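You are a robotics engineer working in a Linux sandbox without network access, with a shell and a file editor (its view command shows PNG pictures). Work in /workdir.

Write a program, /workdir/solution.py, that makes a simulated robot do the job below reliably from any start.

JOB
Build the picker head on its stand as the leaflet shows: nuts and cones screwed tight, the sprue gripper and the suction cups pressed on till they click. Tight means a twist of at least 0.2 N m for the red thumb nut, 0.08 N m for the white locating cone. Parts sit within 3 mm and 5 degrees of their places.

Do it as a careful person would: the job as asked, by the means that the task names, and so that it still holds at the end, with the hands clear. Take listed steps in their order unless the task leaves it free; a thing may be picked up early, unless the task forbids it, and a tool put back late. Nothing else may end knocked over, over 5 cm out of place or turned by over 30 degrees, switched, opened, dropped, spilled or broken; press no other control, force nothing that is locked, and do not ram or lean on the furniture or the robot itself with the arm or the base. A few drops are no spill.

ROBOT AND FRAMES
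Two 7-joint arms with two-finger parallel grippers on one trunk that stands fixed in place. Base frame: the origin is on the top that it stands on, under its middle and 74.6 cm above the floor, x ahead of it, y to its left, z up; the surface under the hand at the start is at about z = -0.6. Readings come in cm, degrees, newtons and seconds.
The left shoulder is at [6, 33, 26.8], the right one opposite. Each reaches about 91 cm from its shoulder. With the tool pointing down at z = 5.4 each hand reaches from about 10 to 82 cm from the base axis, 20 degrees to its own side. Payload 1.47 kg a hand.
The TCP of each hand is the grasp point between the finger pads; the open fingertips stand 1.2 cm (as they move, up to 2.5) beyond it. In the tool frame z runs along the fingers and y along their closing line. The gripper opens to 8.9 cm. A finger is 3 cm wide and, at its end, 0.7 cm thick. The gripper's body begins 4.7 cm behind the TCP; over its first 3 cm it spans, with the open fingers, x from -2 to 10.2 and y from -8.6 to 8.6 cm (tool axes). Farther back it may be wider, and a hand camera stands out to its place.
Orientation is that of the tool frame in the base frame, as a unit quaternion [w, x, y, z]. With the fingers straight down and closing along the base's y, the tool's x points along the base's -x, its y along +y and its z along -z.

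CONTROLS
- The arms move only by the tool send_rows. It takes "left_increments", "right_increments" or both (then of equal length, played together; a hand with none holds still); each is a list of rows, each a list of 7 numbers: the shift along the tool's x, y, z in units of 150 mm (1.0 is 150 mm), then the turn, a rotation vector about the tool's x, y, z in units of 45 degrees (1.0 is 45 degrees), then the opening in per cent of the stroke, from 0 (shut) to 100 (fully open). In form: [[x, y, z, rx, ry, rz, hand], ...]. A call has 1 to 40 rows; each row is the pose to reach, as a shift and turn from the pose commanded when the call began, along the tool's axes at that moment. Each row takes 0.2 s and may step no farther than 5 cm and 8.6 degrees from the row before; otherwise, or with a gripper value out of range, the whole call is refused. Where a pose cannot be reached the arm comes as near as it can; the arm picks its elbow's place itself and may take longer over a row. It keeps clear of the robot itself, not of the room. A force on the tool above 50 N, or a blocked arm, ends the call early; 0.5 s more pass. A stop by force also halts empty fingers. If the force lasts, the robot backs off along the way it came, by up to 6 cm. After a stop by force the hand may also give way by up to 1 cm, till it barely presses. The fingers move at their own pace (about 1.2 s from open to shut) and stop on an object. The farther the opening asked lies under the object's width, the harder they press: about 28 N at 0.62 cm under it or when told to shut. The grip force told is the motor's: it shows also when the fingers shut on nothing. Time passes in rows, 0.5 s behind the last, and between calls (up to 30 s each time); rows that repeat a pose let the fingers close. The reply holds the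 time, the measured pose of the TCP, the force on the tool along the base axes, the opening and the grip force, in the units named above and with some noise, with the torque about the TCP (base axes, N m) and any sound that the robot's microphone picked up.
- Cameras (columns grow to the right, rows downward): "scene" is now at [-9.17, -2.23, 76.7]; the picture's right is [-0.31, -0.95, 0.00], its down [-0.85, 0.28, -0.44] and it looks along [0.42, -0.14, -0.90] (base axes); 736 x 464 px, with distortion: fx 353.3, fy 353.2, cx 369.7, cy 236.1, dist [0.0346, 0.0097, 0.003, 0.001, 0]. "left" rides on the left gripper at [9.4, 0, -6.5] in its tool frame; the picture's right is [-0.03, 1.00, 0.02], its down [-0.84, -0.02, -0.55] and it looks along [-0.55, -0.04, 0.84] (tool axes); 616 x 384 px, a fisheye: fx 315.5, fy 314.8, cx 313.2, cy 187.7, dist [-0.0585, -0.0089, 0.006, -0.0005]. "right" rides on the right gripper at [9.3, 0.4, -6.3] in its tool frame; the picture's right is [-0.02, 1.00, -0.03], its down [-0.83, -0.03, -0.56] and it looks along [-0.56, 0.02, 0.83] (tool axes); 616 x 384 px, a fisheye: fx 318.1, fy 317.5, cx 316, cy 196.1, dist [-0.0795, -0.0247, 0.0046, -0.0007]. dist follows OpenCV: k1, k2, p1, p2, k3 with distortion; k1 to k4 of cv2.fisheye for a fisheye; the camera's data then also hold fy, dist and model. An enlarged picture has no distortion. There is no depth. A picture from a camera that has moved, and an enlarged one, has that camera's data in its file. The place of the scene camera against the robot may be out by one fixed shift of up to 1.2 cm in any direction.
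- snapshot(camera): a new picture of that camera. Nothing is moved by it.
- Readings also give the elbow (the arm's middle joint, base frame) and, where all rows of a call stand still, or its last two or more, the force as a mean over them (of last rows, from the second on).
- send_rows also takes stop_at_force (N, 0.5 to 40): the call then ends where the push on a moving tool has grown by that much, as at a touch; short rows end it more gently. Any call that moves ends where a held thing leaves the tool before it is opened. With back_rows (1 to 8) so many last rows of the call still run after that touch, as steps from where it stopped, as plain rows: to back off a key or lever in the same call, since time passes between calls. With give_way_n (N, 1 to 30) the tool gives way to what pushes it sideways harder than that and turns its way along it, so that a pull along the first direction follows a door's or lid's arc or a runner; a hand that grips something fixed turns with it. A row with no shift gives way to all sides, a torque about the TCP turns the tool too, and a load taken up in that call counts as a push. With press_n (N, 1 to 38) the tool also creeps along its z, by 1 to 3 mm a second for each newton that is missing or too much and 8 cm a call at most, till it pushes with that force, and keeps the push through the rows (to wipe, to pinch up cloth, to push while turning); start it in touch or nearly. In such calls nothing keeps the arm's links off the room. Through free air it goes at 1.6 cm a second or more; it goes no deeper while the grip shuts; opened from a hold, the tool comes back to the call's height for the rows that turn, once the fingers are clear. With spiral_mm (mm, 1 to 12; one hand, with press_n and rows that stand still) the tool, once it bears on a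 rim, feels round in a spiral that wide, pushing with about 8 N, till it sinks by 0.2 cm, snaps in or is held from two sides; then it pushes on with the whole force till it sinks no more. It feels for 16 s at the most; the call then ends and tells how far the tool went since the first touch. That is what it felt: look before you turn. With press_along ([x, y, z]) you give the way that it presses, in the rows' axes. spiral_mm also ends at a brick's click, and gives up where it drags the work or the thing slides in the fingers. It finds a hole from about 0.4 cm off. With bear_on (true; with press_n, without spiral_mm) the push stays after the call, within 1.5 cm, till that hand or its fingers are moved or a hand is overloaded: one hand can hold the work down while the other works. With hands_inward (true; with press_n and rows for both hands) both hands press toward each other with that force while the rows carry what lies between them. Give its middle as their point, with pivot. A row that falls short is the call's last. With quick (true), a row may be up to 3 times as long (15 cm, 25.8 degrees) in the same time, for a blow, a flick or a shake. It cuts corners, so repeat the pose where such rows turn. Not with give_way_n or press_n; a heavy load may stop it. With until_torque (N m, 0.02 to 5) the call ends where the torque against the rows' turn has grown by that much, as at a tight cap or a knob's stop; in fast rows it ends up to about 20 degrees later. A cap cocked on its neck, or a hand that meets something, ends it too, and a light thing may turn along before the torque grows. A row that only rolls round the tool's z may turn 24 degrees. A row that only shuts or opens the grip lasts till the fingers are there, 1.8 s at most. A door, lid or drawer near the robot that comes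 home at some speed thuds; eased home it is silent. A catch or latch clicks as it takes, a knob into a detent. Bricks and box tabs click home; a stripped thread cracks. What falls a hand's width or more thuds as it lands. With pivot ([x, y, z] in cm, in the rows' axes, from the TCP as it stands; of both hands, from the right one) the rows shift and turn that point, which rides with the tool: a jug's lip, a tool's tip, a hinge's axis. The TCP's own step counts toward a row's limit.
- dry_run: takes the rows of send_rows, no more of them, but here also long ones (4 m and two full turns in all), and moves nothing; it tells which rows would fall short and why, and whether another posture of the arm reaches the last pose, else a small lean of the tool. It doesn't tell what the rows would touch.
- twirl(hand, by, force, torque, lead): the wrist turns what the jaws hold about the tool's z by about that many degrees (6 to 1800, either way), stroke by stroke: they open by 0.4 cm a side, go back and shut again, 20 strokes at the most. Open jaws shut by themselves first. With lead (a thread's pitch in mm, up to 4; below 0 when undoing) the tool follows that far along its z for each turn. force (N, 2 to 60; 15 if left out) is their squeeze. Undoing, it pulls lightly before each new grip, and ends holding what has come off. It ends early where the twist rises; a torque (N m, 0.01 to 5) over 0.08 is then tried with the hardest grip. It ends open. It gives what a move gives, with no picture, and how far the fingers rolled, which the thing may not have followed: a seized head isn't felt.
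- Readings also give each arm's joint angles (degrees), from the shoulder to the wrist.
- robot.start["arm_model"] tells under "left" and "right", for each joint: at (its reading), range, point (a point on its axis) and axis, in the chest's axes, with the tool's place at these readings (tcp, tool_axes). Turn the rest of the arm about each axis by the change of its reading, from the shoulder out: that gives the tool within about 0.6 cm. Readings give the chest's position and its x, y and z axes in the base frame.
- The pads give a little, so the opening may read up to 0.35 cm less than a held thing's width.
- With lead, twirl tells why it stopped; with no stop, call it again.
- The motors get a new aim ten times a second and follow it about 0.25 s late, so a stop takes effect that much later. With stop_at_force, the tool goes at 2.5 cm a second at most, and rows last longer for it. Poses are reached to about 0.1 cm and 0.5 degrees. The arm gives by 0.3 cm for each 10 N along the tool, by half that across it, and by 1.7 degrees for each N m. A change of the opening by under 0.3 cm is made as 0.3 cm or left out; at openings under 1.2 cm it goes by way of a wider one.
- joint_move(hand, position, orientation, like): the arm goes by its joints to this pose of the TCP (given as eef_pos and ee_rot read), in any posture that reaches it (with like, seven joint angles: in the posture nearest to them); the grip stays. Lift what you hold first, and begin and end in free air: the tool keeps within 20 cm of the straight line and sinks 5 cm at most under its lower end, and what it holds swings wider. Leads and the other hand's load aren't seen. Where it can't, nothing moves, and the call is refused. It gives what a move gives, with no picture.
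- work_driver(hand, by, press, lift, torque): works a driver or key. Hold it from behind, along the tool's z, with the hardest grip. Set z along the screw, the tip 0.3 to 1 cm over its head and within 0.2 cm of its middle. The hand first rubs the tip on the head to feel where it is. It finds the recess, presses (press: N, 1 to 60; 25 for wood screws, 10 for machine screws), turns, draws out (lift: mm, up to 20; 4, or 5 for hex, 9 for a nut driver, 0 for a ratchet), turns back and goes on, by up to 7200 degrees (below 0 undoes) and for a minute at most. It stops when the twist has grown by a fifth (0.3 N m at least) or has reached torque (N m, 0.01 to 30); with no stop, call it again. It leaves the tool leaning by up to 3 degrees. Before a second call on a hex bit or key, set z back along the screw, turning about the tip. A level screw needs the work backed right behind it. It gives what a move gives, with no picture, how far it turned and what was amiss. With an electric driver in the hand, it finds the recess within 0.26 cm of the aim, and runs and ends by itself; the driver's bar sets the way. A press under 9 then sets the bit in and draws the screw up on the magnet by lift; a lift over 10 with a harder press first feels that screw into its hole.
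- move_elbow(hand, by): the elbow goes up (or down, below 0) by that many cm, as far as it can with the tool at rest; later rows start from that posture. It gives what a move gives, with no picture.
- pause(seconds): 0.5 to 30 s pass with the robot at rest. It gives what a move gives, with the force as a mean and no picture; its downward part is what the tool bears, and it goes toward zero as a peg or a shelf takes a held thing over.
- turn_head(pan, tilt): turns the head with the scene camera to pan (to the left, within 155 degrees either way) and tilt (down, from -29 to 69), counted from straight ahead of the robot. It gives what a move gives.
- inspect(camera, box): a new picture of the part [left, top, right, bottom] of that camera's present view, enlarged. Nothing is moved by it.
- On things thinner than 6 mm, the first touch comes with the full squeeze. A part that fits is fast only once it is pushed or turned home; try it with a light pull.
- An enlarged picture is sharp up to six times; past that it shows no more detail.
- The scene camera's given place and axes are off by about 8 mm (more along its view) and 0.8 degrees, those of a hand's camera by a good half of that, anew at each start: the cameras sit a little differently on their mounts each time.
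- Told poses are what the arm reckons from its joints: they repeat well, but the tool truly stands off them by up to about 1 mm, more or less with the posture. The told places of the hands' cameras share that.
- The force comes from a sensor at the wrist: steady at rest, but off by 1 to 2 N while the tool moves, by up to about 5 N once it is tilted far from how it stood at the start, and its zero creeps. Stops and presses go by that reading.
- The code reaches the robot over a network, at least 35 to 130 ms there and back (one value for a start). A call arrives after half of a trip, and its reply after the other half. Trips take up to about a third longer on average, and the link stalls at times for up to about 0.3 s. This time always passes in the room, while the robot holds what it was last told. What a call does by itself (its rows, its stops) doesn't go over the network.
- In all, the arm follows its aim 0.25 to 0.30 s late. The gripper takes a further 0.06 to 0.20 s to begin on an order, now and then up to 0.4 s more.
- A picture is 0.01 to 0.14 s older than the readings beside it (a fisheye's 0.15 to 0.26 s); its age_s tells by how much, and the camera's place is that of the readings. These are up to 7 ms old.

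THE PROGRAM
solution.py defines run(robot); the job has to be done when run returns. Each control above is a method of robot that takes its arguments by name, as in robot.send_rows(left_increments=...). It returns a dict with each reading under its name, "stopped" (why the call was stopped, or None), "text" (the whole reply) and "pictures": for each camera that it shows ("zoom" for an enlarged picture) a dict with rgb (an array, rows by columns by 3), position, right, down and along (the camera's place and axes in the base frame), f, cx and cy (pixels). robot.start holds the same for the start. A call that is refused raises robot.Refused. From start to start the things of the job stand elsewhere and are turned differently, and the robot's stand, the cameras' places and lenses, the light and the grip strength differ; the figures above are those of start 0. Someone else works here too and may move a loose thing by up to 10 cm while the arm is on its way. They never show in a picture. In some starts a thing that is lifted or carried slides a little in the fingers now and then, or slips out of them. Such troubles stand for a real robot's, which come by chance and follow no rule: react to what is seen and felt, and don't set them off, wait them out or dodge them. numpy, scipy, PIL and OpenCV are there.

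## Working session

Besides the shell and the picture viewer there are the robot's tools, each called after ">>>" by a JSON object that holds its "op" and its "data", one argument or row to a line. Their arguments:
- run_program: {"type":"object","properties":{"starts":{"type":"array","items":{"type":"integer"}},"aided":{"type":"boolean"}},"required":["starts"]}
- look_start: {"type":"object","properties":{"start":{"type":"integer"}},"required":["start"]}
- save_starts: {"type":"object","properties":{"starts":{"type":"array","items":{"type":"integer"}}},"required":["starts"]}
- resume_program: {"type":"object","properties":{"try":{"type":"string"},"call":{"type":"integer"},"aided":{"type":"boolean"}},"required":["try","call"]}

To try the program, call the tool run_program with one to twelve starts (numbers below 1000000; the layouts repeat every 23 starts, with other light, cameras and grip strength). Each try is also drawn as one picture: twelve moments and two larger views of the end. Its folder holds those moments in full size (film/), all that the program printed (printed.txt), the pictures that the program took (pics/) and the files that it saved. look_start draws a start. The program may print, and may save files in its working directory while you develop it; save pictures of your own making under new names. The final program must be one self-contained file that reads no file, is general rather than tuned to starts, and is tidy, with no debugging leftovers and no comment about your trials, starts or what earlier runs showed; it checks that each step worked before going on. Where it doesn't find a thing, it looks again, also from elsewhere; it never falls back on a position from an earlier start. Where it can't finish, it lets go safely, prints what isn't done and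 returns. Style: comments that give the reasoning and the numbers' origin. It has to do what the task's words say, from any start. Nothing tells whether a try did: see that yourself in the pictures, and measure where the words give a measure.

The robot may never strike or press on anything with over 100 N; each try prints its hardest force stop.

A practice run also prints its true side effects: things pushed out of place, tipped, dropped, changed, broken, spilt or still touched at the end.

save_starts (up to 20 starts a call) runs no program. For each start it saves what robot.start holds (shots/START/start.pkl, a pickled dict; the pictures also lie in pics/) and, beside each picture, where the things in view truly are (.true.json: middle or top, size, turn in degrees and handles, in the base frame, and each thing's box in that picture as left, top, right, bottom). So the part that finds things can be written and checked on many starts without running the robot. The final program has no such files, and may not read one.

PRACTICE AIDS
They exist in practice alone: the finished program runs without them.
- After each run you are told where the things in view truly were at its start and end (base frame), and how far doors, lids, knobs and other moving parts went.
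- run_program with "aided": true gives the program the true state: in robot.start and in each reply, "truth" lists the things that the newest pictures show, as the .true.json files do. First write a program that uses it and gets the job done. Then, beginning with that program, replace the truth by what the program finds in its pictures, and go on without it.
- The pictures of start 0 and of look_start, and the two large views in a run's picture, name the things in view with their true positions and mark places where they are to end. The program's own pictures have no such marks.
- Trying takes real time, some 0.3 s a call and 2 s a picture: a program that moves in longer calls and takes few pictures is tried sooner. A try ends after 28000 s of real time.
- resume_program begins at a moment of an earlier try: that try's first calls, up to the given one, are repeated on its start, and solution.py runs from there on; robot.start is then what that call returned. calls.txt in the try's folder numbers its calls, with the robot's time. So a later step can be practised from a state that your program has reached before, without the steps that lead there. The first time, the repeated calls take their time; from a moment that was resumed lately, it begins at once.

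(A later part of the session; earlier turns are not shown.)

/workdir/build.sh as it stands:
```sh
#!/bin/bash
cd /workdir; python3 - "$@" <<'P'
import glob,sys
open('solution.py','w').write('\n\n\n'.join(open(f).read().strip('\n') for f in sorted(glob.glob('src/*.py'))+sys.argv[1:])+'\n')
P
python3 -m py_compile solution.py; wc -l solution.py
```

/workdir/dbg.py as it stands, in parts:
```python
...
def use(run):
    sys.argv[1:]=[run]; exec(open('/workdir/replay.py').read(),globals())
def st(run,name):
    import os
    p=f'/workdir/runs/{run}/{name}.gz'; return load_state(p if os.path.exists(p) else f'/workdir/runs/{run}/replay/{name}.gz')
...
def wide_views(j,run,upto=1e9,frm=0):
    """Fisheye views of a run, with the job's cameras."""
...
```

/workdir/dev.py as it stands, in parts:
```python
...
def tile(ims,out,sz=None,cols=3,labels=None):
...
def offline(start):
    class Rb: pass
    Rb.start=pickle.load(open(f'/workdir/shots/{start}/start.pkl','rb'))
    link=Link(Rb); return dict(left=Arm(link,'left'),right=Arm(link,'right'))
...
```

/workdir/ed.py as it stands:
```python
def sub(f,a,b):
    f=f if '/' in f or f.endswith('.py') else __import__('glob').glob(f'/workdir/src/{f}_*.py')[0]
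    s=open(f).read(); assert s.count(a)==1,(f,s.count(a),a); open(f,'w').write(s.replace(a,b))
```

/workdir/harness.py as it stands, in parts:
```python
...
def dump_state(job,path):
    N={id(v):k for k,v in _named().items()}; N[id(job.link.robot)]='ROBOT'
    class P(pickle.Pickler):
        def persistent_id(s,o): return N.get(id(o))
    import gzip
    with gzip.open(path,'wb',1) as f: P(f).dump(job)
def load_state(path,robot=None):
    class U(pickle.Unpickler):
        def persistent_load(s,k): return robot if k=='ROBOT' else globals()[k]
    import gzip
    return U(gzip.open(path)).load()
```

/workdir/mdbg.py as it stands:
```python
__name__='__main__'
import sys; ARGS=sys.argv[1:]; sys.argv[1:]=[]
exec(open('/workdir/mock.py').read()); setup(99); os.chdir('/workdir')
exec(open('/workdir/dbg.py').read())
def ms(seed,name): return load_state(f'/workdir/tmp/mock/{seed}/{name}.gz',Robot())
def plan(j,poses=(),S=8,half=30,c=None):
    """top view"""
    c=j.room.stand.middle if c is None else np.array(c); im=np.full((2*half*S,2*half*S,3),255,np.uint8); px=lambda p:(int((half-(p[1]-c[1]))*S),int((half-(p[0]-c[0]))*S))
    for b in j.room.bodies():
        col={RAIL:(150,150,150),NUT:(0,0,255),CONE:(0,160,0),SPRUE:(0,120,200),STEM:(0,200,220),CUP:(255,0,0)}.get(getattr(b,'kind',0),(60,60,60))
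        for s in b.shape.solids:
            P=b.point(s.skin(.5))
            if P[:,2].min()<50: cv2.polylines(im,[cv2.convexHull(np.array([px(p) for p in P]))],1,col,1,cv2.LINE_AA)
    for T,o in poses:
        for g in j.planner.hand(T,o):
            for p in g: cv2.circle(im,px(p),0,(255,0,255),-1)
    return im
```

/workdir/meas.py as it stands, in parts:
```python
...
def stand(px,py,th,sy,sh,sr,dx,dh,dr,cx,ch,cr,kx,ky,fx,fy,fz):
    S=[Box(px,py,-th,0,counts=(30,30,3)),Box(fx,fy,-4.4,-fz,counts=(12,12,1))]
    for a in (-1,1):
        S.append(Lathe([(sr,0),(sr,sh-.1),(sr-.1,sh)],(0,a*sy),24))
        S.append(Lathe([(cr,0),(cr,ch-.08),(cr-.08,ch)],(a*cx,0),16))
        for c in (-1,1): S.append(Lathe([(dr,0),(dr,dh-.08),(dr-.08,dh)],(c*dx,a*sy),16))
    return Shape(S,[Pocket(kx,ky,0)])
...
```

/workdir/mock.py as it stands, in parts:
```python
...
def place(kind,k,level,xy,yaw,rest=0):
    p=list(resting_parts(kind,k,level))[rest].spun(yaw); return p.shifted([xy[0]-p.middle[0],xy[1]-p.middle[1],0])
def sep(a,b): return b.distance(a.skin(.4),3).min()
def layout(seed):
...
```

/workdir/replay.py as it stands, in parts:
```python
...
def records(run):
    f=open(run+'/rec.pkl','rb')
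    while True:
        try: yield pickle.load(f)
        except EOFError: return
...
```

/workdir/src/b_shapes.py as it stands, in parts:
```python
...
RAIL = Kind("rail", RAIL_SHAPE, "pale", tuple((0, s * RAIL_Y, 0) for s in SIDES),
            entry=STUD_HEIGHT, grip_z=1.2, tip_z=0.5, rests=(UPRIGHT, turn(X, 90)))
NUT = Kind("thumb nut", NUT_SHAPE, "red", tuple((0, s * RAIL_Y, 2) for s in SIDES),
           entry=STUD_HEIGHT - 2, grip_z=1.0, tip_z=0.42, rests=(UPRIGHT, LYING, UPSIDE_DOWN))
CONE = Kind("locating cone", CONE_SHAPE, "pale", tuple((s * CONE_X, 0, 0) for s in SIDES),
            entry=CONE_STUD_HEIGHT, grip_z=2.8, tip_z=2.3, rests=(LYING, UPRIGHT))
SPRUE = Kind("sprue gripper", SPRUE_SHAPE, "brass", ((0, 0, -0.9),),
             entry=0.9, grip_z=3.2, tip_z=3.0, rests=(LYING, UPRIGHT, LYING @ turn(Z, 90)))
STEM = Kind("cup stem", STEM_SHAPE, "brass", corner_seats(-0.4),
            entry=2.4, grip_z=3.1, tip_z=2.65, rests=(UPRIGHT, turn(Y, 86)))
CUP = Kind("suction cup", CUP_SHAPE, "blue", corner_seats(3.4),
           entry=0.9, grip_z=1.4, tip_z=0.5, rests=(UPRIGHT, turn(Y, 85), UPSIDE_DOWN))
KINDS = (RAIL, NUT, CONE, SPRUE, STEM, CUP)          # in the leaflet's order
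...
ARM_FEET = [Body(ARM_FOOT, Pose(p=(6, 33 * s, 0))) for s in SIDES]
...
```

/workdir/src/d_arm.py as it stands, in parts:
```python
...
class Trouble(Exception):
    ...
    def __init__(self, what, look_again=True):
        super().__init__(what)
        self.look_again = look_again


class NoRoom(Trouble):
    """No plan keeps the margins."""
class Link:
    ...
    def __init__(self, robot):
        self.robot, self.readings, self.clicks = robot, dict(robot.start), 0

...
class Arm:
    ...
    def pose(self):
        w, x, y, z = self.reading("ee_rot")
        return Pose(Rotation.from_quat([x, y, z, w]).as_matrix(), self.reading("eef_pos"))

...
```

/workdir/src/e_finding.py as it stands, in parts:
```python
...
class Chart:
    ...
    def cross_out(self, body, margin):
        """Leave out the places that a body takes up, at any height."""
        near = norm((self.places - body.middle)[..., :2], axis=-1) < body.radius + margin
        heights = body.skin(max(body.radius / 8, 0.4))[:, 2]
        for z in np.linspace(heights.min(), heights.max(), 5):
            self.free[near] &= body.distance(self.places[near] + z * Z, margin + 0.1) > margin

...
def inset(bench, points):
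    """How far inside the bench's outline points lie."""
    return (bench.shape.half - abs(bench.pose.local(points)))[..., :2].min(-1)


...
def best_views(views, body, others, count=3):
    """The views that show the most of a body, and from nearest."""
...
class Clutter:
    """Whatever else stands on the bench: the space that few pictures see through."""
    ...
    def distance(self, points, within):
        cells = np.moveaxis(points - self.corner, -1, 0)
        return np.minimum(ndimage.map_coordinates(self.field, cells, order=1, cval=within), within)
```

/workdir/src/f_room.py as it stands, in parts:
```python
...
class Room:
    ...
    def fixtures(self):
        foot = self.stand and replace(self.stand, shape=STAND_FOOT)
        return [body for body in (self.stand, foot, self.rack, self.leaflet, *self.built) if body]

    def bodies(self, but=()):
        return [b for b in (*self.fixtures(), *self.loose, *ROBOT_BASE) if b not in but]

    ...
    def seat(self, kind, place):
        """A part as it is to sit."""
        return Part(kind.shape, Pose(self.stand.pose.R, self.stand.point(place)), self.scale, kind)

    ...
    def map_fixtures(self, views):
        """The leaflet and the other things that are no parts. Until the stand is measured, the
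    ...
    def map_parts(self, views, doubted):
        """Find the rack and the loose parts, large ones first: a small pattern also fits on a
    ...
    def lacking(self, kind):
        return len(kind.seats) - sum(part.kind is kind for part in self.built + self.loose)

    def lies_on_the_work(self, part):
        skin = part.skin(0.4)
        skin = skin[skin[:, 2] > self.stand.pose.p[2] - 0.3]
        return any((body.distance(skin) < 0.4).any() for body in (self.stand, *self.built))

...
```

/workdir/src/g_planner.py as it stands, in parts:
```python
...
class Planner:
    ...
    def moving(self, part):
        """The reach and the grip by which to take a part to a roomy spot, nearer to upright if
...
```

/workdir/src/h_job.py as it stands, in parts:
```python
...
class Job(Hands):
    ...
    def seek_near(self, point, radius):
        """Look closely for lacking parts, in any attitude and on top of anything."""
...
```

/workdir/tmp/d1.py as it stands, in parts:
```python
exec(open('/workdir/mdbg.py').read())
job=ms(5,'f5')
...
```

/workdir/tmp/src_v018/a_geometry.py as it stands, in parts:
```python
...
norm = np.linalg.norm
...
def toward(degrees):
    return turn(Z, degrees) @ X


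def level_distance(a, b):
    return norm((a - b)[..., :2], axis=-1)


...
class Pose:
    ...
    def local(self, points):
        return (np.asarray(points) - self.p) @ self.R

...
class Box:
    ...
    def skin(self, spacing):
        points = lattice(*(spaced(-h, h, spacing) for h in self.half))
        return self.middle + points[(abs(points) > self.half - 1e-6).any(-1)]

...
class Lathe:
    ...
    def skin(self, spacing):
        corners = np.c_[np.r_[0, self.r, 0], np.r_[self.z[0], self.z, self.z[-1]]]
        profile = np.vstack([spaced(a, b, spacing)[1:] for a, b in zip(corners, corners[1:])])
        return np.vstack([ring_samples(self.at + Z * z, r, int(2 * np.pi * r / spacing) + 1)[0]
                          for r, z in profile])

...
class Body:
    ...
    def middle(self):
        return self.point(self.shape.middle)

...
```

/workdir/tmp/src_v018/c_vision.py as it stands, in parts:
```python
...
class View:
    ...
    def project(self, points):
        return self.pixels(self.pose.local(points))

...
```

```bash
cd /workdir && cat > tmp/s4.py <<'E'
import sys; S=sys.argv[1:]
exec(open('/workdir/dbg.py').read()); use('017_start0')
NAMES={'rail':RAIL,'nut':NUT,'cone':CONE,'gripper':SPRUE,'stem':STEM,'cup':CUP}
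for s in S:
  seen=[]
  for c in ('c0','c1'):
    if not os.path.exists(f'runs/018_start{s}/{c}.gz'): continue
    j=JOB=st(f'018_start{s}',c); wide,close,T=j.case; room=j.room; room.caution=1; old=list(room.loose); t0=time.time()
    j.look_around=lambda p,r:close
    unsure=room.map_parts(wide,[]); n=len(room.loose); j.seek_near(room.stand.pose.p,13); room.map_fixtures(wide)
    TT=[(NAMES[t['name'].split()[-1]],np.array(t['centre'])) for t in T if t['name'].split()[-1] in NAMES]
    out=[]
    for k,p in enumerate(room.loose):
        if any(norm(p.middle-o.middle)<.5 for o in old+seen): continue
        e=min([norm(p.middle-q) for K,q in TT if K is p.kind]+[99])
        out.append(f"{'*' if k>=n else ''}{p.kind.name.split()[-1]}/{p.lean:.0f} z{p.bottom-room.level:.1f} e{e:.1f}{' W' if room.lies_on_the_work(p) else ''}"); seen.append(p)
    print(s,c,round(time.time()-t0),'|'.join(out),'LACK',[k.name.split()[-1] for k in KINDS if room.lacking(k)],'leads',[(u.kind.name.split()[-1],float(round(min([norm(u.middle-q) for K,q in TT if K is u.kind]+[99]),1))) for u in unsure if room.lacking(u.kind)],flush=True)
    j.case=None; del j.look_around; j.strays=list(seen); dump_state(j,f'tmp/stray_{s}.gz')
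E
(python3 tmp/s4.py 0 1 3 > tmp/m1.txt 2>&1 & python3 tmp/s4.py 5 7 10 > tmp/m2.txt 2>&1; wait; cat tmp/m1.txt tmp/m2.txt)
```

```text
0 c0 21 cone/90 z0.0 e0.1|nut/0 z-0.0 e0.5|cup/180 z-0.0 e0.1|*stem/81 z4.4 e0.1 W LACK [] leads []
0 c1 33 cone/90 z-0.0 e0.2|*cup/47 z5.7 e0.1 W LACK ['gripper', 'stem'] leads [('gripper', 21.9), ('gripper', 23.1), ('gripper', 35.0), ('stem', 1.8)]
1 c0 20 cone/90 z-0.0 e99.0|nut/0 z-0.0 e99.0|cup/85 z0.0 e99.0|*stem/80 z4.5 e99.0 W LACK [] leads []
1 c1 27 gripper/90 z0.0 e99.0|cone/90 z-0.0 e99.0|cone/90 z-0.0 e99.0|cup/85 z-0.0 e99.0|*stem/80 z4.5 e99.0 W LACK ['cup'] leads [('cup', 99.0), ('cup', 99.0), ('cup', 99.0), ('cup', 99.0)]
3 c0 18 gripper/90 z0.0 e0.4|cone/90 z-0.0 e59.8|nut/0 z-0.0 e0.2|nut/90 z-0.0 e0.3|cup/0 z-0.0 e0.2|*stem/80 z4.0 e0.2 W LACK [] leads []
3 c1 24 cone/0 z-0.0 e56.9|cone/90 z0.0 e72.8|nut/90 z-0.0 e0.2|cup/85 z0.0 e0.0|*gripper/65 z3.3 e0.1 W|*stem/81 z4.1 e0.2 W LACK [] leads []
5 c0 26 cone/90 z0.0 e0.1|stem/86 z-0.0 e0.0|stem/86 z0.0 e0.1|nut/0 z-0.0 e0.1|cup/180 z0.0 e0.1|*rail/36 z0.0 e0.1 W LACK [] leads []
5 c1 31 cone/90 z0.0 e0.1|cup/180 z-0.0 e0.1|*cup/86 z4.7 e0.0 W LACK [] leads []
7 c0 24 cone/90 z0.0 e0.1|nut/0 z0.0 e0.6|*stem/90 z4.4 e0.0 W|*cup/87 z4.5 e0.0 W LACK [] leads []
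7 c1 34 cup/0 z-0.0 e0.3|*nut/85 z4.5 e0.1 W|*gripper/89 z4.4 e0.1 W|*stem/82 z4.4 e0.1 W|*cup/87 z4.4 e0.1 W LACK [] leads []
10 c0 17 cone/90 z0.0 e0.2|stem/86 z-0.0 e0.2|cup/0 z-0.0 e0.4|*nut/150 z3.5 e0.1 W LACK [] leads []
10 c1 17 gripper/90 z-0.0 e0.2|cup/180 z-0.0 e0.2 LACK [] leads []
```

```bash
cd /workdir && cat > tmp/s5.py <<'E'
import sys; S=sys.argv[1:]
exec(open('/workdir/dbg.py').read()); use('017_start0')
for s in S:
    j=load_state(f'tmp/stray_{s}.gz'); room=j.room; pl=j.planner; base=[p for p in room.loose if all(norm(p.middle-q.middle)>.6 for q in j.strays)]; rails=list(room.built); out=[]
    for p in j.strays:
        step=KINDS.index(p.kind); t0=time.time()
        room.built=rails+[b for k in KINDS[1:step] for q in k.seats if (b:=room.seat(k,q)).distance(p.skin(.4)).min()>0]
        room.loose=[q for q in base if q.kind in KINDS[step:]]+[p]; r=None
        for c in (1,.55,.1):
            room.caution=c
            if r:=pl.moving(p): break
        out.append(f"{p.kind.name.split()[-1]}/{p.lean:.0f}{'W' if room.lies_on_the_work(p) else ''} {fmt(room.stand.pose.local(p.middle)) if not r else ''} {f'c{c} {r[0].cost:.1f}' if r else 'NONE'} {time.time()-t0:.0f}s")
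    print(s,' | '.join(out),flush=True)
E
(python3 tmp/s5.py 0 1 3 > tmp/m1.txt 2>&1 & python3 tmp/s5.py 5 7 10 > tmp/m2.txt 2>&1; wait; cat tmp/m1.txt tmp/m2.txt)
```

```text
0 cone/90  c1 1.0 0s | nut/0  c1 6.0 8s | cup/180  c1 1.1 6s | stem/81W [1.16 -2.27 0.81] NONE 8s | cone/90  c1 3.7 2s | cup/47W [3.44 2.68 2.82] NONE 15s
1 cone/90 [54.01 23.64 -3.54] NONE 5s | nut/0  c1 3.7 8s | cup/85 [64.08 -38.18 -3.33] NONE 5s | stem/80W [1.18 -0.28 0.82] NONE 8s | gripper/90  c1 6.7 5s | cone/90 [43.31 24.50 -3.54] NONE 5s | cone/90  c1 8.2 2s | cup/85  c1 0.7 0s | stem/80W  c1 5.3 5s
3 gripper/90  c1 1.0 0s | cone/90 [-45.94 -39.38 -3.26] NONE 4s | nut/0  c1 0.7 2s | nut/90  c1 0.8 1s | cup/0  c1 0.2 1s | stem/80W [1.85 2.21 0.66] NONE 7s | cone/0  c1 6.2 3s | cone/90 [-66.79 34.37 -3.26] NONE 4s | nut/90  c1 0.9 0s | cup/85  c1 1.2 1s | gripper/65W [-1.50 1.38 1.87] NONE 12s | stem/81W [2.67 2.62 0.66] NONE 8s
5 cone/90  c1 0.9 0s | stem/86  c1 0.9 3s | stem/86  c1 0.4 1s | nut/0  c1 0.1 1s | cup/180  c1 0.9 2s | rail/36W  c1 0.4 0s | cone/90  c1 0.7 0s | cup/180  c1 0.9 2s | cup/86W [2.86 -1.27 1.25] NONE 13s
7 cone/90  c1 0.7 0s | nut/0  c1 1.5 2s | stem/90W [-1.95 1.84 0.86] NONE 9s | cup/87W [-0.79 -2.26 1.28] NONE 11s | cup/0  c1 0.6 2s | nut/85W  c0.55 6.0 6s | gripper/89W  c1 5.6 1s | stem/82W [-3.10 2.69 0.78] NONE 8s | cup/87W [-3.73 -1.73 1.22] NONE 11s
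10 cone/90  c1 3.1 0s | stem/86  c1 0.7 0s | cup/0  c1 7.2 10s | nut/150W [0.22 0.00 0.42] NONE 6s | gripper/90 [-6.93 7.64 -3.10] NONE 8s | cup/180  c1 7.0 2s
```

```bash
cd /workdir && cat > tmp/a1.py <<'E'
exec(open('/workdir/dbg.py').read()); use('017_start0')
I=[];Lb=[]
for s in (1,3):
    j=load_state(f'tmp/stray_{s}.gz'); W=[st(f'018_start{s}',c).case[0] for c in('c0','c1')]
    for n,p in enumerate(j.strays):
        if level_distance(p.middle,j.room.stand.middle)>40:
            v=best_views(W[n>(3 if s==1 else 5)],p,j.room.fixtures(),1)[0]; u=v.project(p.middle).astype(int); im=np.pad(v.rgb[:,:,::-1],((60,60),(60,60),(0,0)))[u[1]:u[1]+120,u[0]:u[0]+120]
            I.append(cv2.resize(im,None,fx=2,fy=2)); Lb.append(f'{s} {p.kind.name[-4:]} {p.middle[0]:.0f},{p.middle[1]:.0f} in{inset(j.room.bench,p.middle):.0f}')
tile(I,'tmp/v.png',None,6,Lb)
E
python3 tmp/a1.py; ls runs/018_start3
```

```text
c0.gz
c1.gz
calls.txt
f0.gz
f1.gz
film
film.png
fits.pkl
log.txt
pics
printed.txt
rec.pkl
solution.py
t140.gz
t452.gz
```

View /workdir/tmp/v.png

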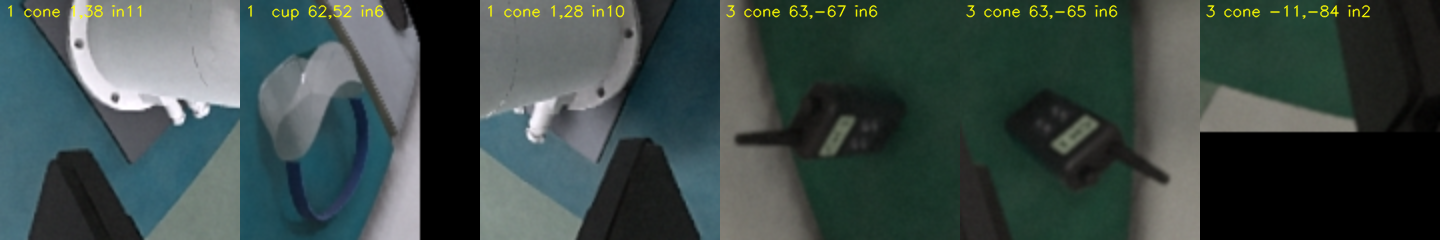

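```bash
cd /workdir && cat > tmp/s6.py <<'E'
import sys; S=sys.argv[1:]
exec(open('/workdir/dbg.py').read()); use('017_start0')
NAMES={'rail':RAIL,'nut':NUT,'cone':CONE,'gripper':SPRUE,'stem':STEM,'cup':CUP}
_po=pick_out; REC_=[]
_fr=fit_resting; LAST={}
def fit_resting(*a): r=_fr(*a); LAST[id(r[0])]=r[1]; return r
def pick_out(*a):
    r=_po(*a)
    if r[1]: REC_.append((r[0],r[1],LAST[id(r[1])]))
    return r
for s in S:
  for c in ('c0','c1'):
    j=JOB=st(f'018_start{s}',c); wide,close,T=j.case; room=j.room; REC_.clear()
    # truth over the wide views
    eyes=[v.told.p for v in wide+close]; TT={}
    for cc,a,r in records(f'/workdir/runs/018_start{s}'):
        if not isinstance(r,str) and cc in('snapshot','inspect') and any(norm(np.array(p['position'])-e)<1e-6 for p in r['pictures'].values() for e in eyes):
            for t in r.get('truth') or []:
                if t['name'].split()[-1] in NAMES: TT[tuple(t['centre'])]=NAMES[t['name'].split()[-1]]
    room.map_parts(wide,[]); tr=[];fa=[]
    for sure,p,share in REC_:
        ok=min([norm(p.middle-q) for q,K in TT.items() if K is p.kind]+[99])<.8
        (tr if ok else fa).append((round(float(sure),2),p.kind.name[-4:],round(float(share),2)))
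    print(s,c,'true',sorted(tr)[:3],'false',sorted(fa)[-3:],flush=True)
E
(python3 tmp/s6.py 0 1 3 > tmp/m1.txt 2>&1 & python3 tmp/s6.py 5 7 10 > tmp/m2.txt 2>&1; wait; cat tmp/m1.txt tmp/m2.txt | tr -d "',")
```

```text
0 c0 true [(0.91 pper 0.53) (0.97  cup 0.58) (0.99 cone 0.7)] false [(0.35 stem 0.26) (0.42 stem 0.44) (0.44 stem 0.43)]
0 c1 true [(1.07 stem 0.63) (1.12  cup 0.69) (1.12  cup 0.74)] false [(0.57  cup 0.41) (0.63  cup 0.36) (0.64  cup 0.36)]
1 c0 true [] false [(1.23  nut 0.77) (1.26  nut 0.82) (1.37 cone 0.9)]
1 c1 true [] false [(1.26 stem 0.81) (1.33 stem 0.9) (1.44  nut 0.96)]
3 c0 true [(0.91  cup 0.51) (0.97  cup 0.59) (0.98  nut 0.65)] false [(0.85 cone 0.48) (0.87 cone 0.63) (0.95 cone 0.68)]
3 c1 true [(1.03  nut 0.68) (1.07 stem 0.66) (1.09  cup 0.74)] false [(0.89 cone 0.61) (0.94 cone 0.57) (0.95 cone 0.61)]
5 c0 true [(0.96  cup 0.68) (0.97 stem 0.68) (1.03  cup 0.71)] false [(0.48 rail 0.26) (0.48 rail 0.28) (0.5 rail 0.33)]
5 c1 true [(0.92  cup 0.55) (1.01 stem 0.72) (1.03 stem 0.62)] false [(0.57  cup 0.5) (0.59  cup 0.52) (0.67  cup 0.59)]
7 c0 true [(0.7 stem 0.61) (0.89  nut 0.49) (0.92 stem 0.55)] false [(0.6  cup 0.37) (0.62  cup 0.48) (0.64  cup 0.35)]
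7 c1 true [(0.83  cup 0.49) (1.0  nut 0.67) (1.05  cup 0.7)] false [(0.61  cup 0.36) (0.61  cup 0.48) (0.64  cup 0.52)]
10 c0 true [(0.93 stem 0.58) (1.0  cup 0.64) (1.01  cup 0.59)] false []
10 c1 true [(0.99 stem 0.65) (1.04  cup 0.71) (1.05  cup 0.69)] false []
```

```bash
cd /workdir && cat > tmp/e1.py <<'E'
from ed import sub
sub('e','foot.pose.p, axis=-1) > 7','foot.pose.p, axis=-1) > 8')
sub('f','''            while sum(sureness > 0.9 for sureness, _ in found) < wanted > len(found) - 3:''','''            while sum(sureness > 1 for sureness, _ in found) < wanted > len(found) - 3:''')
sub('f','''                found.append((sureness - 0.2 * doubts, part))''','''                is_far = all(norm(part.middle - foot.pose.p) > 60 for foot in ARM_FEET)
                found.append((sureness - 0.2 * (doubts + is_far), part))''')
sub('f','''        for body in self.bodies():
            chart.cross_out(body, 2)
        self.clutter = Clutter(chart, self.level)''','''        for body in self.bodies(but=self.loose):
            chart.cross_out(body, 2)
        self.clutter = Clutter(chart, self.level, self.loose)''')
sub('e','''    def __init__(self, chart, level):''','''    def __init__(self, chart, level, parts):''')
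sub('e','''        # What is 9 cm high''','''        # Round a part, only what is clearly taller than it counts.
        for part in parts:
            chart.cross_out(part, 2)
        footprint &= chart.free | (heights > 7)
        # What is 9 cm high''')
sub('h','''            raise NoRoom("no part that''','''            self.doubted += [part.middle for part in wanted]
            raise NoRoom("no part that''')
E
PYTHONPATH=. python3 tmp/e1.py; cat > tmp/s7.py <<'E'
exec(open('/workdir/mdbg.py').read())
rng=np.random.default_rng(int(ARGS[0])); t0=time.time(); res=[]
while time.time()-t0<float(ARGS[1]):
    s=int(rng.choice([0,4,5,6,9,10,11])); room=layout(s); K=KINDS[rng.choice([1,2,2,3,4,4,5,5])]; step=KINDS.index(K)
    room.built=[room.seat(k,q) for k in KINDS[:step] for q in k.seats]; room.loose=[p for p in room.loose if p.kind in KINDS[step:] and level_distance(p.middle,room.stand.middle)>14]
    near=rng.random()<.6
    while True:
        p=place(K,room.scale,room.level,room.stand.middle+toward(rng.uniform(0,360))*(rng.uniform(7,13) if near else rng.uniform(13,45)),rng.uniform(0,360),rng.integers(len(K.rests)) if K in(NUT,CUP) else int(K is STEM))
        if inset(room.bench,p.middle)>3 and all(sep(p,o)>0 for o in room.bodies()): break
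    A=offline(0); pl=Planner(room,[A['left'],A['right']])
    for c in (1,.1):
        room.caution=c
        if r:=pl.moving(p): break
    res.append((near,bool(r)))
    if not r: print(s,K.name[-4:],round(p.lean),'stand',fmt(room.stand.pose.local(p.middle)[:2]),'base',fmt(p.middle[:2]),'leaf',round(sep(p,room.leaflet),1),'rack',round(sep(p,room.rack),1),flush=True); pickle.dump((s,step,p.pose.R,p.pose.p),open('/workdir/tmp/hard.pkl','ab'))
print({n:(sum(r for m,r in res if m==n),sum(m==n for m,r in res)) for n in(True,False)})
E
rm -f tmp/hard.pkl; (python3 tmp/s7.py 1 300 > tmp/m1.txt 2>&1 & python3 tmp/s7.py 2 300 > tmp/m2.txt 2>&1; wait; cat tmp/m1.txt tmp/m2.txt)
```

```text
10  cup 85 stand [-11.51 3.44] base [20.87 -22.60] leaf 3.0 rack 3.0
9 stem 86 stand [2.74 8.79] base [15.46 -18.03] leaf 3.0 rack 3.0
10 stem 86 stand [-8.75 5.67] base [18.38 -20.08] leaf 3.0 rack 3.0
6 stem 86 stand [7.30 7.13] base [15.14 -0.98] leaf 3.0 rack 3.0
0 cone 90 stand [-13.27 -41.86] base [69.24 -33.13] leaf 1.0 rack 3.0
{True: (49, 53), False: (30, 31)}
10 cone 90 stand [-7.90 1.90] base [22.04 -18.85] leaf 3.0 rack 3.0
9 stem 86 stand [-9.69 8.37] base [15.61 -30.47] leaf 3.0 rack 3.0
11  cup 85 stand [-6.48 7.65] base [20.27 -24.93] leaf 3.0 rack 3.0
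6 stem 86 stand [9.52 30.38] base [-8.21 -1.44] leaf 3.0 rack 3.0
4 cone 90 stand [-10.46 4.52] base [14.47 -26.26] leaf 3.0 rack 3.0
10 cone 90 stand [7.12 9.26] base [13.19 -4.66] leaf 3.0 rack 3.0
0 cone 90 stand [9.74 -2.69] base [31.03 -8.55] leaf 3.0 rack 3.0
4 pper 90 stand [-28.44 15.25] base [2.23 -43.24] leaf 3.0 rack 3.0
{True: (50, 56), False: (33, 35)}
```

```bash
cd /workdir; (python3 mock.py 113 > tmp/m1.txt 2>&1 & python3 - > tmp/m2.txt 2>&1 <<'E'
exec(open('/workdir/dbg.py').read()); use('017_start0')
for s in (0,1,3,5,6,7,8,9):
    run=f'017_start{s}'; j=JOB=st(run,'f0'); room=j.room; room.caution=1; old=list(room.loose); n=int([l for l in open(f'runs/{run}/log.txt') if l.startswith('=== FILL')][0].split()[-1])
    V=wide_views(j,run,n); t0=time.time(); u=room.map_parts(V,[]); room.map_fixtures(V)
    print(s,len(V),len(room.loose),len(u),round(max(min(norm(p.middle-o.middle) for o in old) for p in room.loose),2),'clutter gap',round(min(room.clutter.distance(p.skin(1),9).min() for p in room.loose),1),round(time.time()-t0),flush=True)
E
wait; cat tmp/m1.txt tmp/m2.txt); sed -i 's/MAXT=6/MAXT=14/' harness.py; ./build.sh harness.py main.py
```

```text
113 built 15 267s 737 13 1 {'there is no clear way for the left arm.': 3, 'no sprue gripper could be made ready.': 1}
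0 13 15 0 0.0 clutter gap 9.0 16
1 14 15 0 0.01 clutter gap 9.0 17
3 14 15 0 0.08 clutter gap 9.0 17
5 13 15 0 0.0 clutter gap 6.1 15
6 14 15 0 0.0 clutter gap 7.6 18
7 14 15 3 0.0 clutter gap 9.0 17
8 13 15 0 0.0 clutter gap 9.0 16
9 12 15 0 0.0 clutter gap 9.0 16
2519 solution.py
```

>>> {"op": "run_program", "data": {
  "starts": [2,4,10,11,26,30,48,52],
  "aided": true
}}

```text
start 2: the program ran to its end; ended at 2320 s after 1133 calls; force stops 0; side effects: none; picture: runs/019_start2/film.png
truly, at the start (base frame, cm): aluminium rail middle [47.4, 27.4, 0.4], turned -140.0 degrees; aluminium rail middle [42.3, 47.9, 0.4], turned 133.0 degrees; brass cup stem middle [20.2, 10.1, 1.9], turned -63.0 degrees; brass cup stem middle [23.1, -29.6, 1.9], turned 74.0 degrees; brass cup stem middle [11.7, 11.9, 1.9], turned 176.0 degrees; brass cup stem middle [-7.7, 7.5, 1.9], turned -104.0 degrees; red thumb nut middle [21.9, 28.1, 0.2], turned -113.0 degrees; white locating cone middle [32.8, 8.5, 0.4], turned 45.0 degrees; red thumb nut middle [30.9, 24.5, 0.2], turned -30.0 degrees; white locating cone middle [20.5, 38.3, 0.4], turned 63.0 degrees; blue suction cup middle [13.4, 0.8, 0.7], turned -146.0 degrees; blue suction cup middle [34.1, 21.1, 0.7], turned -60.0 degrees; blue suction cup middle [18.1, 24.4, 0.7], turned 174.0 degrees; blue suction cup middle [21.3, 5.0, 0.7], turned 5.0 degrees; sprue gripper middle [32.4, -22.3, 0.4], turned 170.0 degrees; leaflet middle [53.6, 0.2, 13.1], turned -131.0 degrees
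truly, at the end (base frame, cm): aluminium rail middle [22.3, 18.1, 5.1], turned -134.0 degrees; aluminium rail middle [29.6, 10.9, 5.1], turned 46.0 degrees; brass cup stem middle [24.1, 5.3, 6.1], turned 84.0 degrees; brass cup stem middle [35.0, 16.6, 6.1], turned -15.0 degrees; brass cup stem middle [16.9, 12.4, 6.1], turned 10.0 degrees; brass cup stem middle [27.8, 23.6, 6.1], turned 61.0 degrees; red thumb nut middle [29.6, 11.0, 7.0], turned 3.0 degrees; white locating cone middle [29.2, 17.8, 7.5], turned 3.0 degrees; red thumb nut middle [22.4, 18.1, 7.0], turned -162.0 degrees; white locating cone middle [22.7, 11.2, 7.5], turned 159.0 degrees; blue suction cup middle [27.8, 23.6, 8.9], turned -52.0 degrees; blue suction cup middle [35.0, 16.6, 8.9], turned 77.0 degrees; blue suction cup middle [24.1, 5.3, 8.9], turned 143.0 degrees; blue suction cup middle [16.9, 12.4, 8.9], turned -9.0 degrees; sprue gripper middle [26.0, 14.5, 6.8], turned 46.0 degrees; leaflet middle [53.6, 0.2, 13.1], turned -131.0 degrees
Trying again: there is no clear way for the left arm.
Trying again: the suction cup left the fingers.
The picker head is built.

start 4: the program ran to its end; ended at 2054 s after 1022 calls; force stops 0; side effects: none; picture: runs/019_start4/film.png
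truly, at the start (base frame, cm): aluminium rail middle [27.5, -4.0, 0.9], turned 35.0 degrees; aluminium rail middle [21.2, 12.6, 0.9], turned 51.0 degrees; brass cup stem middle [28.0, -21.9, 2.2], turned 94.0 degrees; brass cup stem middle [37.4, -44.6, 2.2], turned -149.0 degrees; brass cup stem middle [15.4, -22.1, 2.2], turned -125.0 degrees; brass cup stem middle [5.0, -42.9, 2.2], turned -94.0 degrees; red thumb nut middle [22.5, -26.0, 0.7], turned 165.0 degrees; white locating cone middle [47.6, 6.7, 0.9], turned 34.0 degrees; red thumb nut middle [29.4, -13.6, 0.7], turned -88.0 degrees; white locating cone middle [5.7, 15.0, 0.9], turned -47.0 degrees; blue suction cup middle [5.8, -21.1, 1.1], turned 84.0 degrees; blue suction cup middle [29.5, 13.7, 1.1], turned -180.0 degrees; blue suction cup middle [23.5, -43.4, 1.1], turned -178.0 degrees; blue suction cup middle [28.0, -59.9, 1.1], turned 137.0 degrees; sprue gripper middle [10.8, -42.3, 0.9], turned -168.0 degrees; leaflet middle [52.3, -27.0, 14.1], turned -90.0 degrees
truly, at the end (base frame, cm): aluminium rail middle [24.4, -16.6, 5.0], turned 85.0 degrees; aluminium rail middle [15.5, -15.8, 5.0], turned 85.0 degrees; brass cup stem middle [14.9, -22.6, 5.8], turned 139.0 degrees; brass cup stem middle [24.9, -9.8, 5.8], turned -164.0 degrees; brass cup stem middle [23.8, -23.4, 5.8], turned 130.0 degrees; brass cup stem middle [16.1, -9.0, 5.8], turned -32.0 degrees; red thumb nut middle [15.5, -15.8, 6.6], turned 6.0 degrees; white locating cone middle [19.6, -20.3, 7.1], turned 78.0 degrees; red thumb nut middle [24.4, -16.6, 6.6], turned 132.0 degrees; white locating cone middle [20.3, -12.2, 7.1], turned 90.0 degrees; blue suction cup middle [24.9, -9.8, 8.3], turned -171.0 degrees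; blue suction cup middle [14.9, -22.6, 8.3], turned -95.0 degrees; blue suction cup middle [16.1, -9.0, 8.3], turned 138.0 degrees; blue suction cup middle [23.8, -23.4, 8.3], turned 76.0 degrees; sprue gripper middle [20.0, -16.2, 6.5], turned -95.0 degrees; stem rack middle [31.7, -36.8, 1.8], turned -103.0 degrees
Trying again: the cup stem needs another grip.
Trying again: the suction cup needs another grip.
The picker head is built.

start 10: the program ran to its end; ended at 1995 s after 1013 calls; force stops 0; side effects: none; picture: runs/019_start10/film.png
truly, at the start (base frame, cm): aluminium rail middle [32.0, -0.8, 0.7], turned -49.0 degrees; aluminium rail middle [10.7, 4.2, 0.7], turned 111.0 degrees; brass cup stem middle [38.4, -19.3, 2.1], turned 73.0 degrees; brass cup stem middle [30.0, -55.7, 2.1], turned -14.0 degrees; brass cup stem middle [46.0, -31.2, 2.1], turned -156.0 degrees; brass cup stem middle [30.4, -33.7, 2.1], turned 118.0 degrees; red thumb nut middle [6.0, 22.8, 0.5], turned 37.0 degrees; white locating cone middle [41.8, 20.3, 0.7], turned -166.0 degrees; red thumb nut middle [22.4, -20.5, 0.5], turned 174.0 degrees; white locating cone middle [22.2, 16.2, 0.7], turned -168.0 degrees; blue suction cup middle [31.8, -17.1, 1.0], turned -45.0 degrees; blue suction cup middle [47.5, -35.9, 1.0], turned -126.0 degrees; blue suction cup middle [22.8, -45.1, 1.0], turned 147.0 degrees; blue suction cup middle [18.8, -24.3, 1.0], turned 3.0 degrees; sprue gripper middle [14.1, -14.3, 0.7], turned -95.0 degrees; stem rack middle [37.4, -37.0, 1.1], turned -81.0 degrees
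truly, at the end (base frame, cm): aluminium rail middle [27.8, -10.4, 5.1], turned -84.0 degrees; aluminium rail middle [18.3, -11.4, 5.1], turned -85.0 degrees; brass cup stem middle [28.5, -17.8, 6.1], turned -77.0 degrees; brass cup stem middle [17.6, -4.0, 6.1], turned 61.0 degrees; brass cup stem middle [27.1, -3.1, 6.1], turned -171.0 degrees; brass cup stem middle [19.0, -18.7, 6.1], turned -121.0 degrees; red thumb nut middle [18.3, -11.3, 6.9], turned -76.0 degrees; white locating cone middle [22.6, -6.5, 7.4], turned 43.0 degrees; red thumb nut middle [27.8, -10.4, 6.9], turned -106.0 degrees; white locating cone middle [23.5, -15.3, 7.4], turned -164.0 degrees; blue suction cup middle [17.6, -4.0, 8.8], turned 166.0 degrees; blue suction cup middle [28.5, -17.8, 8.8], turned 8.0 degrees; blue suction cup middle [27.1, -3.1, 8.8], turned 11.0 degrees; blue suction cup middle [19.0, -18.7, 8.8], turned 151.0 degrees; sprue gripper middle [23.0, -10.9, 6.7], turned -85.0 degrees; leaflet middle [54.0, -2.7, 12.6], turned -87.0 degrees
Trying again: there is no clear way for the right arm.
The picker head is built.

start 11: the program ran to its end; ended at 1713 s after 893 calls; force stops 0; side effects: none; picture: runs/019_start11/film.png
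truly, at the start (base frame, cm): aluminium rail middle [43.4, 9.5, 0.2], turned 147.0 degrees; aluminium rail middle [14.0, 9.6, 0.2], turned -89.0 degrees; brass cup stem middle [27.0, -8.4, 1.5], turned 50.0 degrees; brass cup stem middle [32.9, -27.7, 1.5], turned 14.0 degrees; brass cup stem middle [31.5, -31.0, 1.5], turned 49.0 degrees; brass cup stem middle [34.3, -34.5, 1.5], turned -103.0 degrees; red thumb nut middle [24.4, -32.5, 0.0], turned -168.0 degrees; white locating cone middle [22.8, 7.4, 0.2], turned 59.0 degrees; red thumb nut middle [29.9, -39.6, 0.0], turned -126.0 degrees; white locating cone middle [23.6, -45.3, 0.2], turned 75.0 degrees; blue suction cup middle [32.7, -47.9, 0.4], turned -94.0 degrees; blue suction cup middle [28.7, 13.9, 0.4], turned 177.0 degrees; blue suction cup middle [13.0, -10.2, 0.4], turned 167.0 degrees; blue suction cup middle [43.6, -54.3, 0.4], turned 23.0 degrees; sprue gripper middle [16.7, 27.9, 0.2], turned -171.0 degrees; stem rack middle [42.1, -41.9, 0.6], turned -108.0 degrees
truly, at the end (base frame, cm): aluminium rail middle [32.1, -17.7, 4.5], turned 93.0 degrees; aluminium rail middle [22.8, -18.2, 4.5], turned -87.0 degrees; brass cup stem middle [23.2, -25.4, 5.4], turned 170.0 degrees; brass cup stem middle [22.4, -11.0, 5.4], turned 47.0 degrees; brass cup stem middle [32.5, -24.9, 5.4], turned -66.0 degrees; brass cup stem middle [31.7, -10.5, 5.4], turned -75.0 degrees; red thumb nut middle [32.1, -17.7, 6.2], turned -50.0 degrees; white locating cone middle [27.7, -22.2, 6.7], turned -75.0 degrees; red thumb nut middle [22.8, -18.2, 6.2], turned 174.0 degrees; white locating cone middle [27.2, -13.7, 6.7], turned -109.0 degrees; blue suction cup middle [22.4, -11.0, 8.0], turned -108.0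 degrees; blue suction cup middle [23.2, -25.4, 8.0], turned 57.0 degrees; blue suction cup middle [32.5, -24.9, 8.0], turned 122.0 degrees; blue suction cup middle [31.7, -10.5, 8.0], turned -21.0 degrees; sprue gripper middle [27.4, -18.0, 6.0], turned -87.0 degrees
The picker head is built.

start 26: the program ran to its end; ended at 1904 s after 907 calls; force stops 0; side effects: none; picture: runs/019_start26/film.png
truly, at the start (base frame, cm): aluminium rail middle [34.4, 3.9, 0.1], turned -109.0 degrees; aluminium rail middle [44.4, 0.5, 0.1], turned 103.0 degrees; brass cup stem middle [31.8, -62.5, 1.4], turned -140.0 degrees; brass cup stem middle [16.1, -8.2, 1.4], turned -161.0 degrees; brass cup stem middle [21.2, -35.5, 1.4], turned 77.0 degrees; brass cup stem middle [21.6, -42.3, 1.4], turned 96.0 degrees; red thumb nut middle [26.4, -7.8, -0.1], turned -118.0 degrees; white locating cone middle [25.4, -29.2, 0.1], turned 19.0 degrees; red thumb nut middle [38.6, -19.0, -0.1], turned -103.0 degrees; white locating cone middle [20.8, 18.5, 0.1], turned -145.0 degrees; blue suction cup middle [27.4, -47.3, 0.3], turned -11.0 degrees; blue suction cup middle [17.0, 9.3, 0.3], turned 174.0 degrees; blue suction cup middle [13.6, -18.6, 0.3], turned -134.0 degrees; blue suction cup middle [33.1, -56.2, 0.3], turned 94.0 degrees; sprue gripper middle [23.2, 5.7, 0.1], turned -89.0 degrees; leaflet middle [59.7, -23.0, 12.2], turned -92.0 degrees
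truly, at the end (base frame, cm): aluminium rail middle [30.9, -19.1, 4.3], turned -92.0 degrees; aluminium rail middle [21.6, -18.6, 4.3], turned 87.0 degrees; brass cup stem middle [31.1, -12.0, 5.3], turned -98.0 degrees; brass cup stem middle [30.5, -26.2, 5.3], turned 139.0 degrees; brass cup stem middle [21.2, -25.7, 5.3], turned -72.0 degrees; brass cup stem middle [21.9, -11.5, 5.3], turned 171.0 degrees; red thumb nut middle [21.6, -18.6, 6.1], turned -34.0 degrees; white locating cone middle [26.0, -23.1, 6.6], turned 127.0 degrees; red thumb nut middle [30.9, -19.1, 6.1], turned -3.0 degrees; white locating cone middle [26.4, -14.6, 6.6], turned 155.0 degrees; blue suction cup middle [21.9, -11.5, 7.9], turned -26.0 degrees; blue suction cup middle [21.2, -25.7, 7.9], turned -83.0 degrees; blue suction cup middle [30.5, -26.2, 7.9], turned -180.0 degrees; blue suction cup middle [31.1, -12.0, 7.9], turned 47.0 degrees; sprue gripper middle [26.2, -18.8, 5.9], turned -93.0 degrees; stem rack middle [38.5, -38.9, 0.5], turned -87.0 degrees
Trying again: the suction cup needs another grip.
The picker head is built.

start 30: the program ran to its end; ended at 1901 s after 1001 calls; force stops 0; side effects: none; picture: runs/019_start30/film.png
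truly, at the start (base frame, cm): 
truly, at the end (base frame, cm): aluminium rail middle [32.9, -25.1, 4.8], turned -85.0 degrees; aluminium rail middle [23.3, -25.9, 4.8], turned -85.0 degrees; brass cup stem middle [33.5, -32.5, 5.7], turned -129.0 degrees; brass cup stem middle [23.9, -33.4, 5.7], turned 171.0 degrees; brass cup stem middle [32.2, -17.6, 5.7], turned -144.0 degrees; brass cup stem middle [22.7, -18.5, 5.7], turned -39.0 degrees; red thumb nut middle [23.2, -25.9, 6.6], turned 17.0 degrees; white locating cone middle [28.4, -30.0, 7.1], turned 170.0 degrees; red thumb nut middle [32.9, -25.1, 6.6], turned -9.0 degrees; white locating cone middle [27.7, -21.1, 7.1], turned 11.0 degrees; blue suction cup middle [22.7, -18.5, 8.4], turned -135.0 degrees; blue suction cup middle [33.5, -32.5, 8.4], turned -124.0 degrees; blue suction cup middle [32.2, -17.6, 8.4], turned -114.0 degrees; blue suction cup middle [23.9, -33.4, 8.4], turned 5.0 degrees; sprue gripper middle [28.1, -25.5, 6.4], turned 95.0 degrees; leaflet middle [59.1, -23.4, 13.4], turned -87.0 degrees
The picker head is built.

start 48: the program ran to its end; ended at 2235 s after 1091 calls; force stops 0; side effects: none; picture: runs/019_start48/film.png
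truly, at the start (base frame, cm): aluminium rail middle [47.3, 27.4, 0.4], turned -140.0 degrees; aluminium rail middle [42.3, 47.9, 0.4], turned 133.0 degrees; brass cup stem middle [20.2, 10.1, 1.9], turned -63.0 degrees; brass cup stem middle [23.1, -29.6, 1.9], turned 74.0 degrees; brass cup stem middle [11.6, 11.9, 1.9], turned 176.0 degrees; brass cup stem middle [-7.7, 7.5, 1.9], turned -104.0 degrees; red thumb nut middle [21.9, 28.1, 0.2], turned -113.0 degrees; white locating cone middle [32.8, 8.5, 0.4], turned 45.0 degrees; red thumb nut middle [30.9, 24.5, 0.2], turned -30.0 degrees; white locating cone middle [20.5, 38.3, 0.4], turned 63.0 degrees; blue suction cup middle [13.4, 0.8, 0.7], turned -146.0 degrees; blue suction cup middle [34.1, 21.1, 0.7], turned -60.0 degrees; blue suction cup middle [18.0, 24.4, 0.7], turned 174.0 degrees; blue suction cup middle [21.3, 5.0, 0.7], turned 5.0 degrees; sprue gripper middle [32.4, -22.3, 0.4], turned 170.0 degrees; leaflet middle [53.6, 0.2, 13.1], turned -131.0 degrees
truly, at the end (base frame, cm): aluminium rail middle [22.3, 18.1, 5.1], turned -135.0 degrees; aluminium rail middle [29.6, 11.0, 5.1], turned -135.0 degrees; brass cup stem middle [24.1, 5.5, 6.1], turned 162.0 degrees; brass cup stem middle [35.1, 16.6, 6.1], turned 18.0 degrees; brass cup stem middle [16.9, 12.5, 6.1], turned -3.0 degrees; brass cup stem middle [27.8, 23.6, 6.1], turned 60.0 degrees; red thumb nut middle [29.6, 11.0, 7.0], turned 2.0 degrees; white locating cone middle [22.7, 11.2, 7.5], turned 152.0 degrees; red thumb nut middle [22.4, 18.1, 7.0], turned -16.0 degrees; white locating cone middle [29.2, 17.8, 7.5], turned -53.0 degrees; blue suction cup middle [16.9, 12.5, 8.9], turned -25.0 degrees; blue suction cup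 middle [35.1, 16.6, 8.9], turned 73.0 degrees; blue suction cup middle [24.1, 5.5, 8.9], turned 145.0 degrees; blue suction cup middle [27.8, 23.6, 8.9], turned -9.0 degrees; sprue gripper middle [26.0, 14.5, 6.8], turned -134.0 degrees; leaflet middle [53.6, 0.2, 13.1], turned -131.0 degrees
Trying again: the fingers did not get the rail.
The picker head is built.

start 52: the program ran to its end; ended at 2133 s after 1094 calls; force stops 0; side effects: none; picture: runs/019_start52/film.png
truly, at the start (base frame, cm): aluminium rail middle [17.2, 21.5, 0.5], turned -26.0 degrees; aluminium rail middle [36.0, 18.9, 0.5], turned -97.0 degrees; brass cup stem middle [30.0, -21.9, 1.8], turned -8.0 degrees; brass cup stem middle [11.4, -0.5, 1.8], turned 18.0 degrees; brass cup stem middle [40.5, -12.9, 1.8], turned 128.0 degrees; brass cup stem middle [24.6, -33.1, 1.8], turned 5.0 degrees; red thumb nut middle [8.0, -22.3, 0.3], turned 96.0 degrees; white locating cone middle [28.8, -16.5, 0.5], turned -72.0 degrees; red thumb nut middle [31.5, -12.7, 0.3], turned -3.0 degrees; white locating cone middle [13.5, -7.1, 0.5], turned -22.0 degrees; blue suction cup middle [47.3, -44.0, 0.8], turned 100.0 degrees; blue suction cup middle [39.1, -1.8, 0.8], turned 138.0 degrees; blue suction cup middle [2.0, 20.7, 0.8], turned -9.0 degrees; blue suction cup middle [21.3, -15.6, 0.8], turned 23.0 degrees; sprue gripper middle [17.0, -24.1, 0.5], turned -70.0 degrees; leaflet middle [53.7, -1.4, 13.8], turned -81.0 degrees
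truly, at the end (base frame, cm): aluminium rail middle [27.8, -6.7, 4.8], turned -84.0 degrees; aluminium rail middle [18.6, -7.7, 4.8], turned 96.0 degrees; brass cup stem middle [19.3, -14.8, 5.7], turned 172.0 degrees; brass cup stem middle [17.9, -0.6, 5.7], turned -28.0 degrees; brass cup stem middle [28.6, -13.8, 5.7], turned 99.0 degrees; brass cup stem middle [27.1, 0.4, 5.7], turned -113.0 degrees; red thumb nut middle [18.6, -7.7, 6.5], turned -113.0 degrees; white locating cone middle [22.8, -3.0, 7.0], turned -31.0 degrees; red thumb nut middle [27.8, -6.7, 6.5], turned -47.0 degrees; white locating cone middle [23.6, -11.4, 7.0], turned 139.0 degrees; blue suction cup middle [27.1, 0.4, 8.3], turned 86.0 degrees; blue suction cup middle [19.3, -14.8, 8.3], turned 3.0 degrees; blue suction cup middle [17.9, -0.6, 8.3], turned 80.0 degrees; blue suction cup middle [28.6, -13.8, 8.3], turned 23.0 degrees; sprue gripper middle [23.2, -7.2, 6.3], turned 96.0 degrees; leaflet middle [53.7, -1.4, 13.8], turned -81.0 degrees
Trying again: the fingers did not get the locating cone.
The picker head is built.
```

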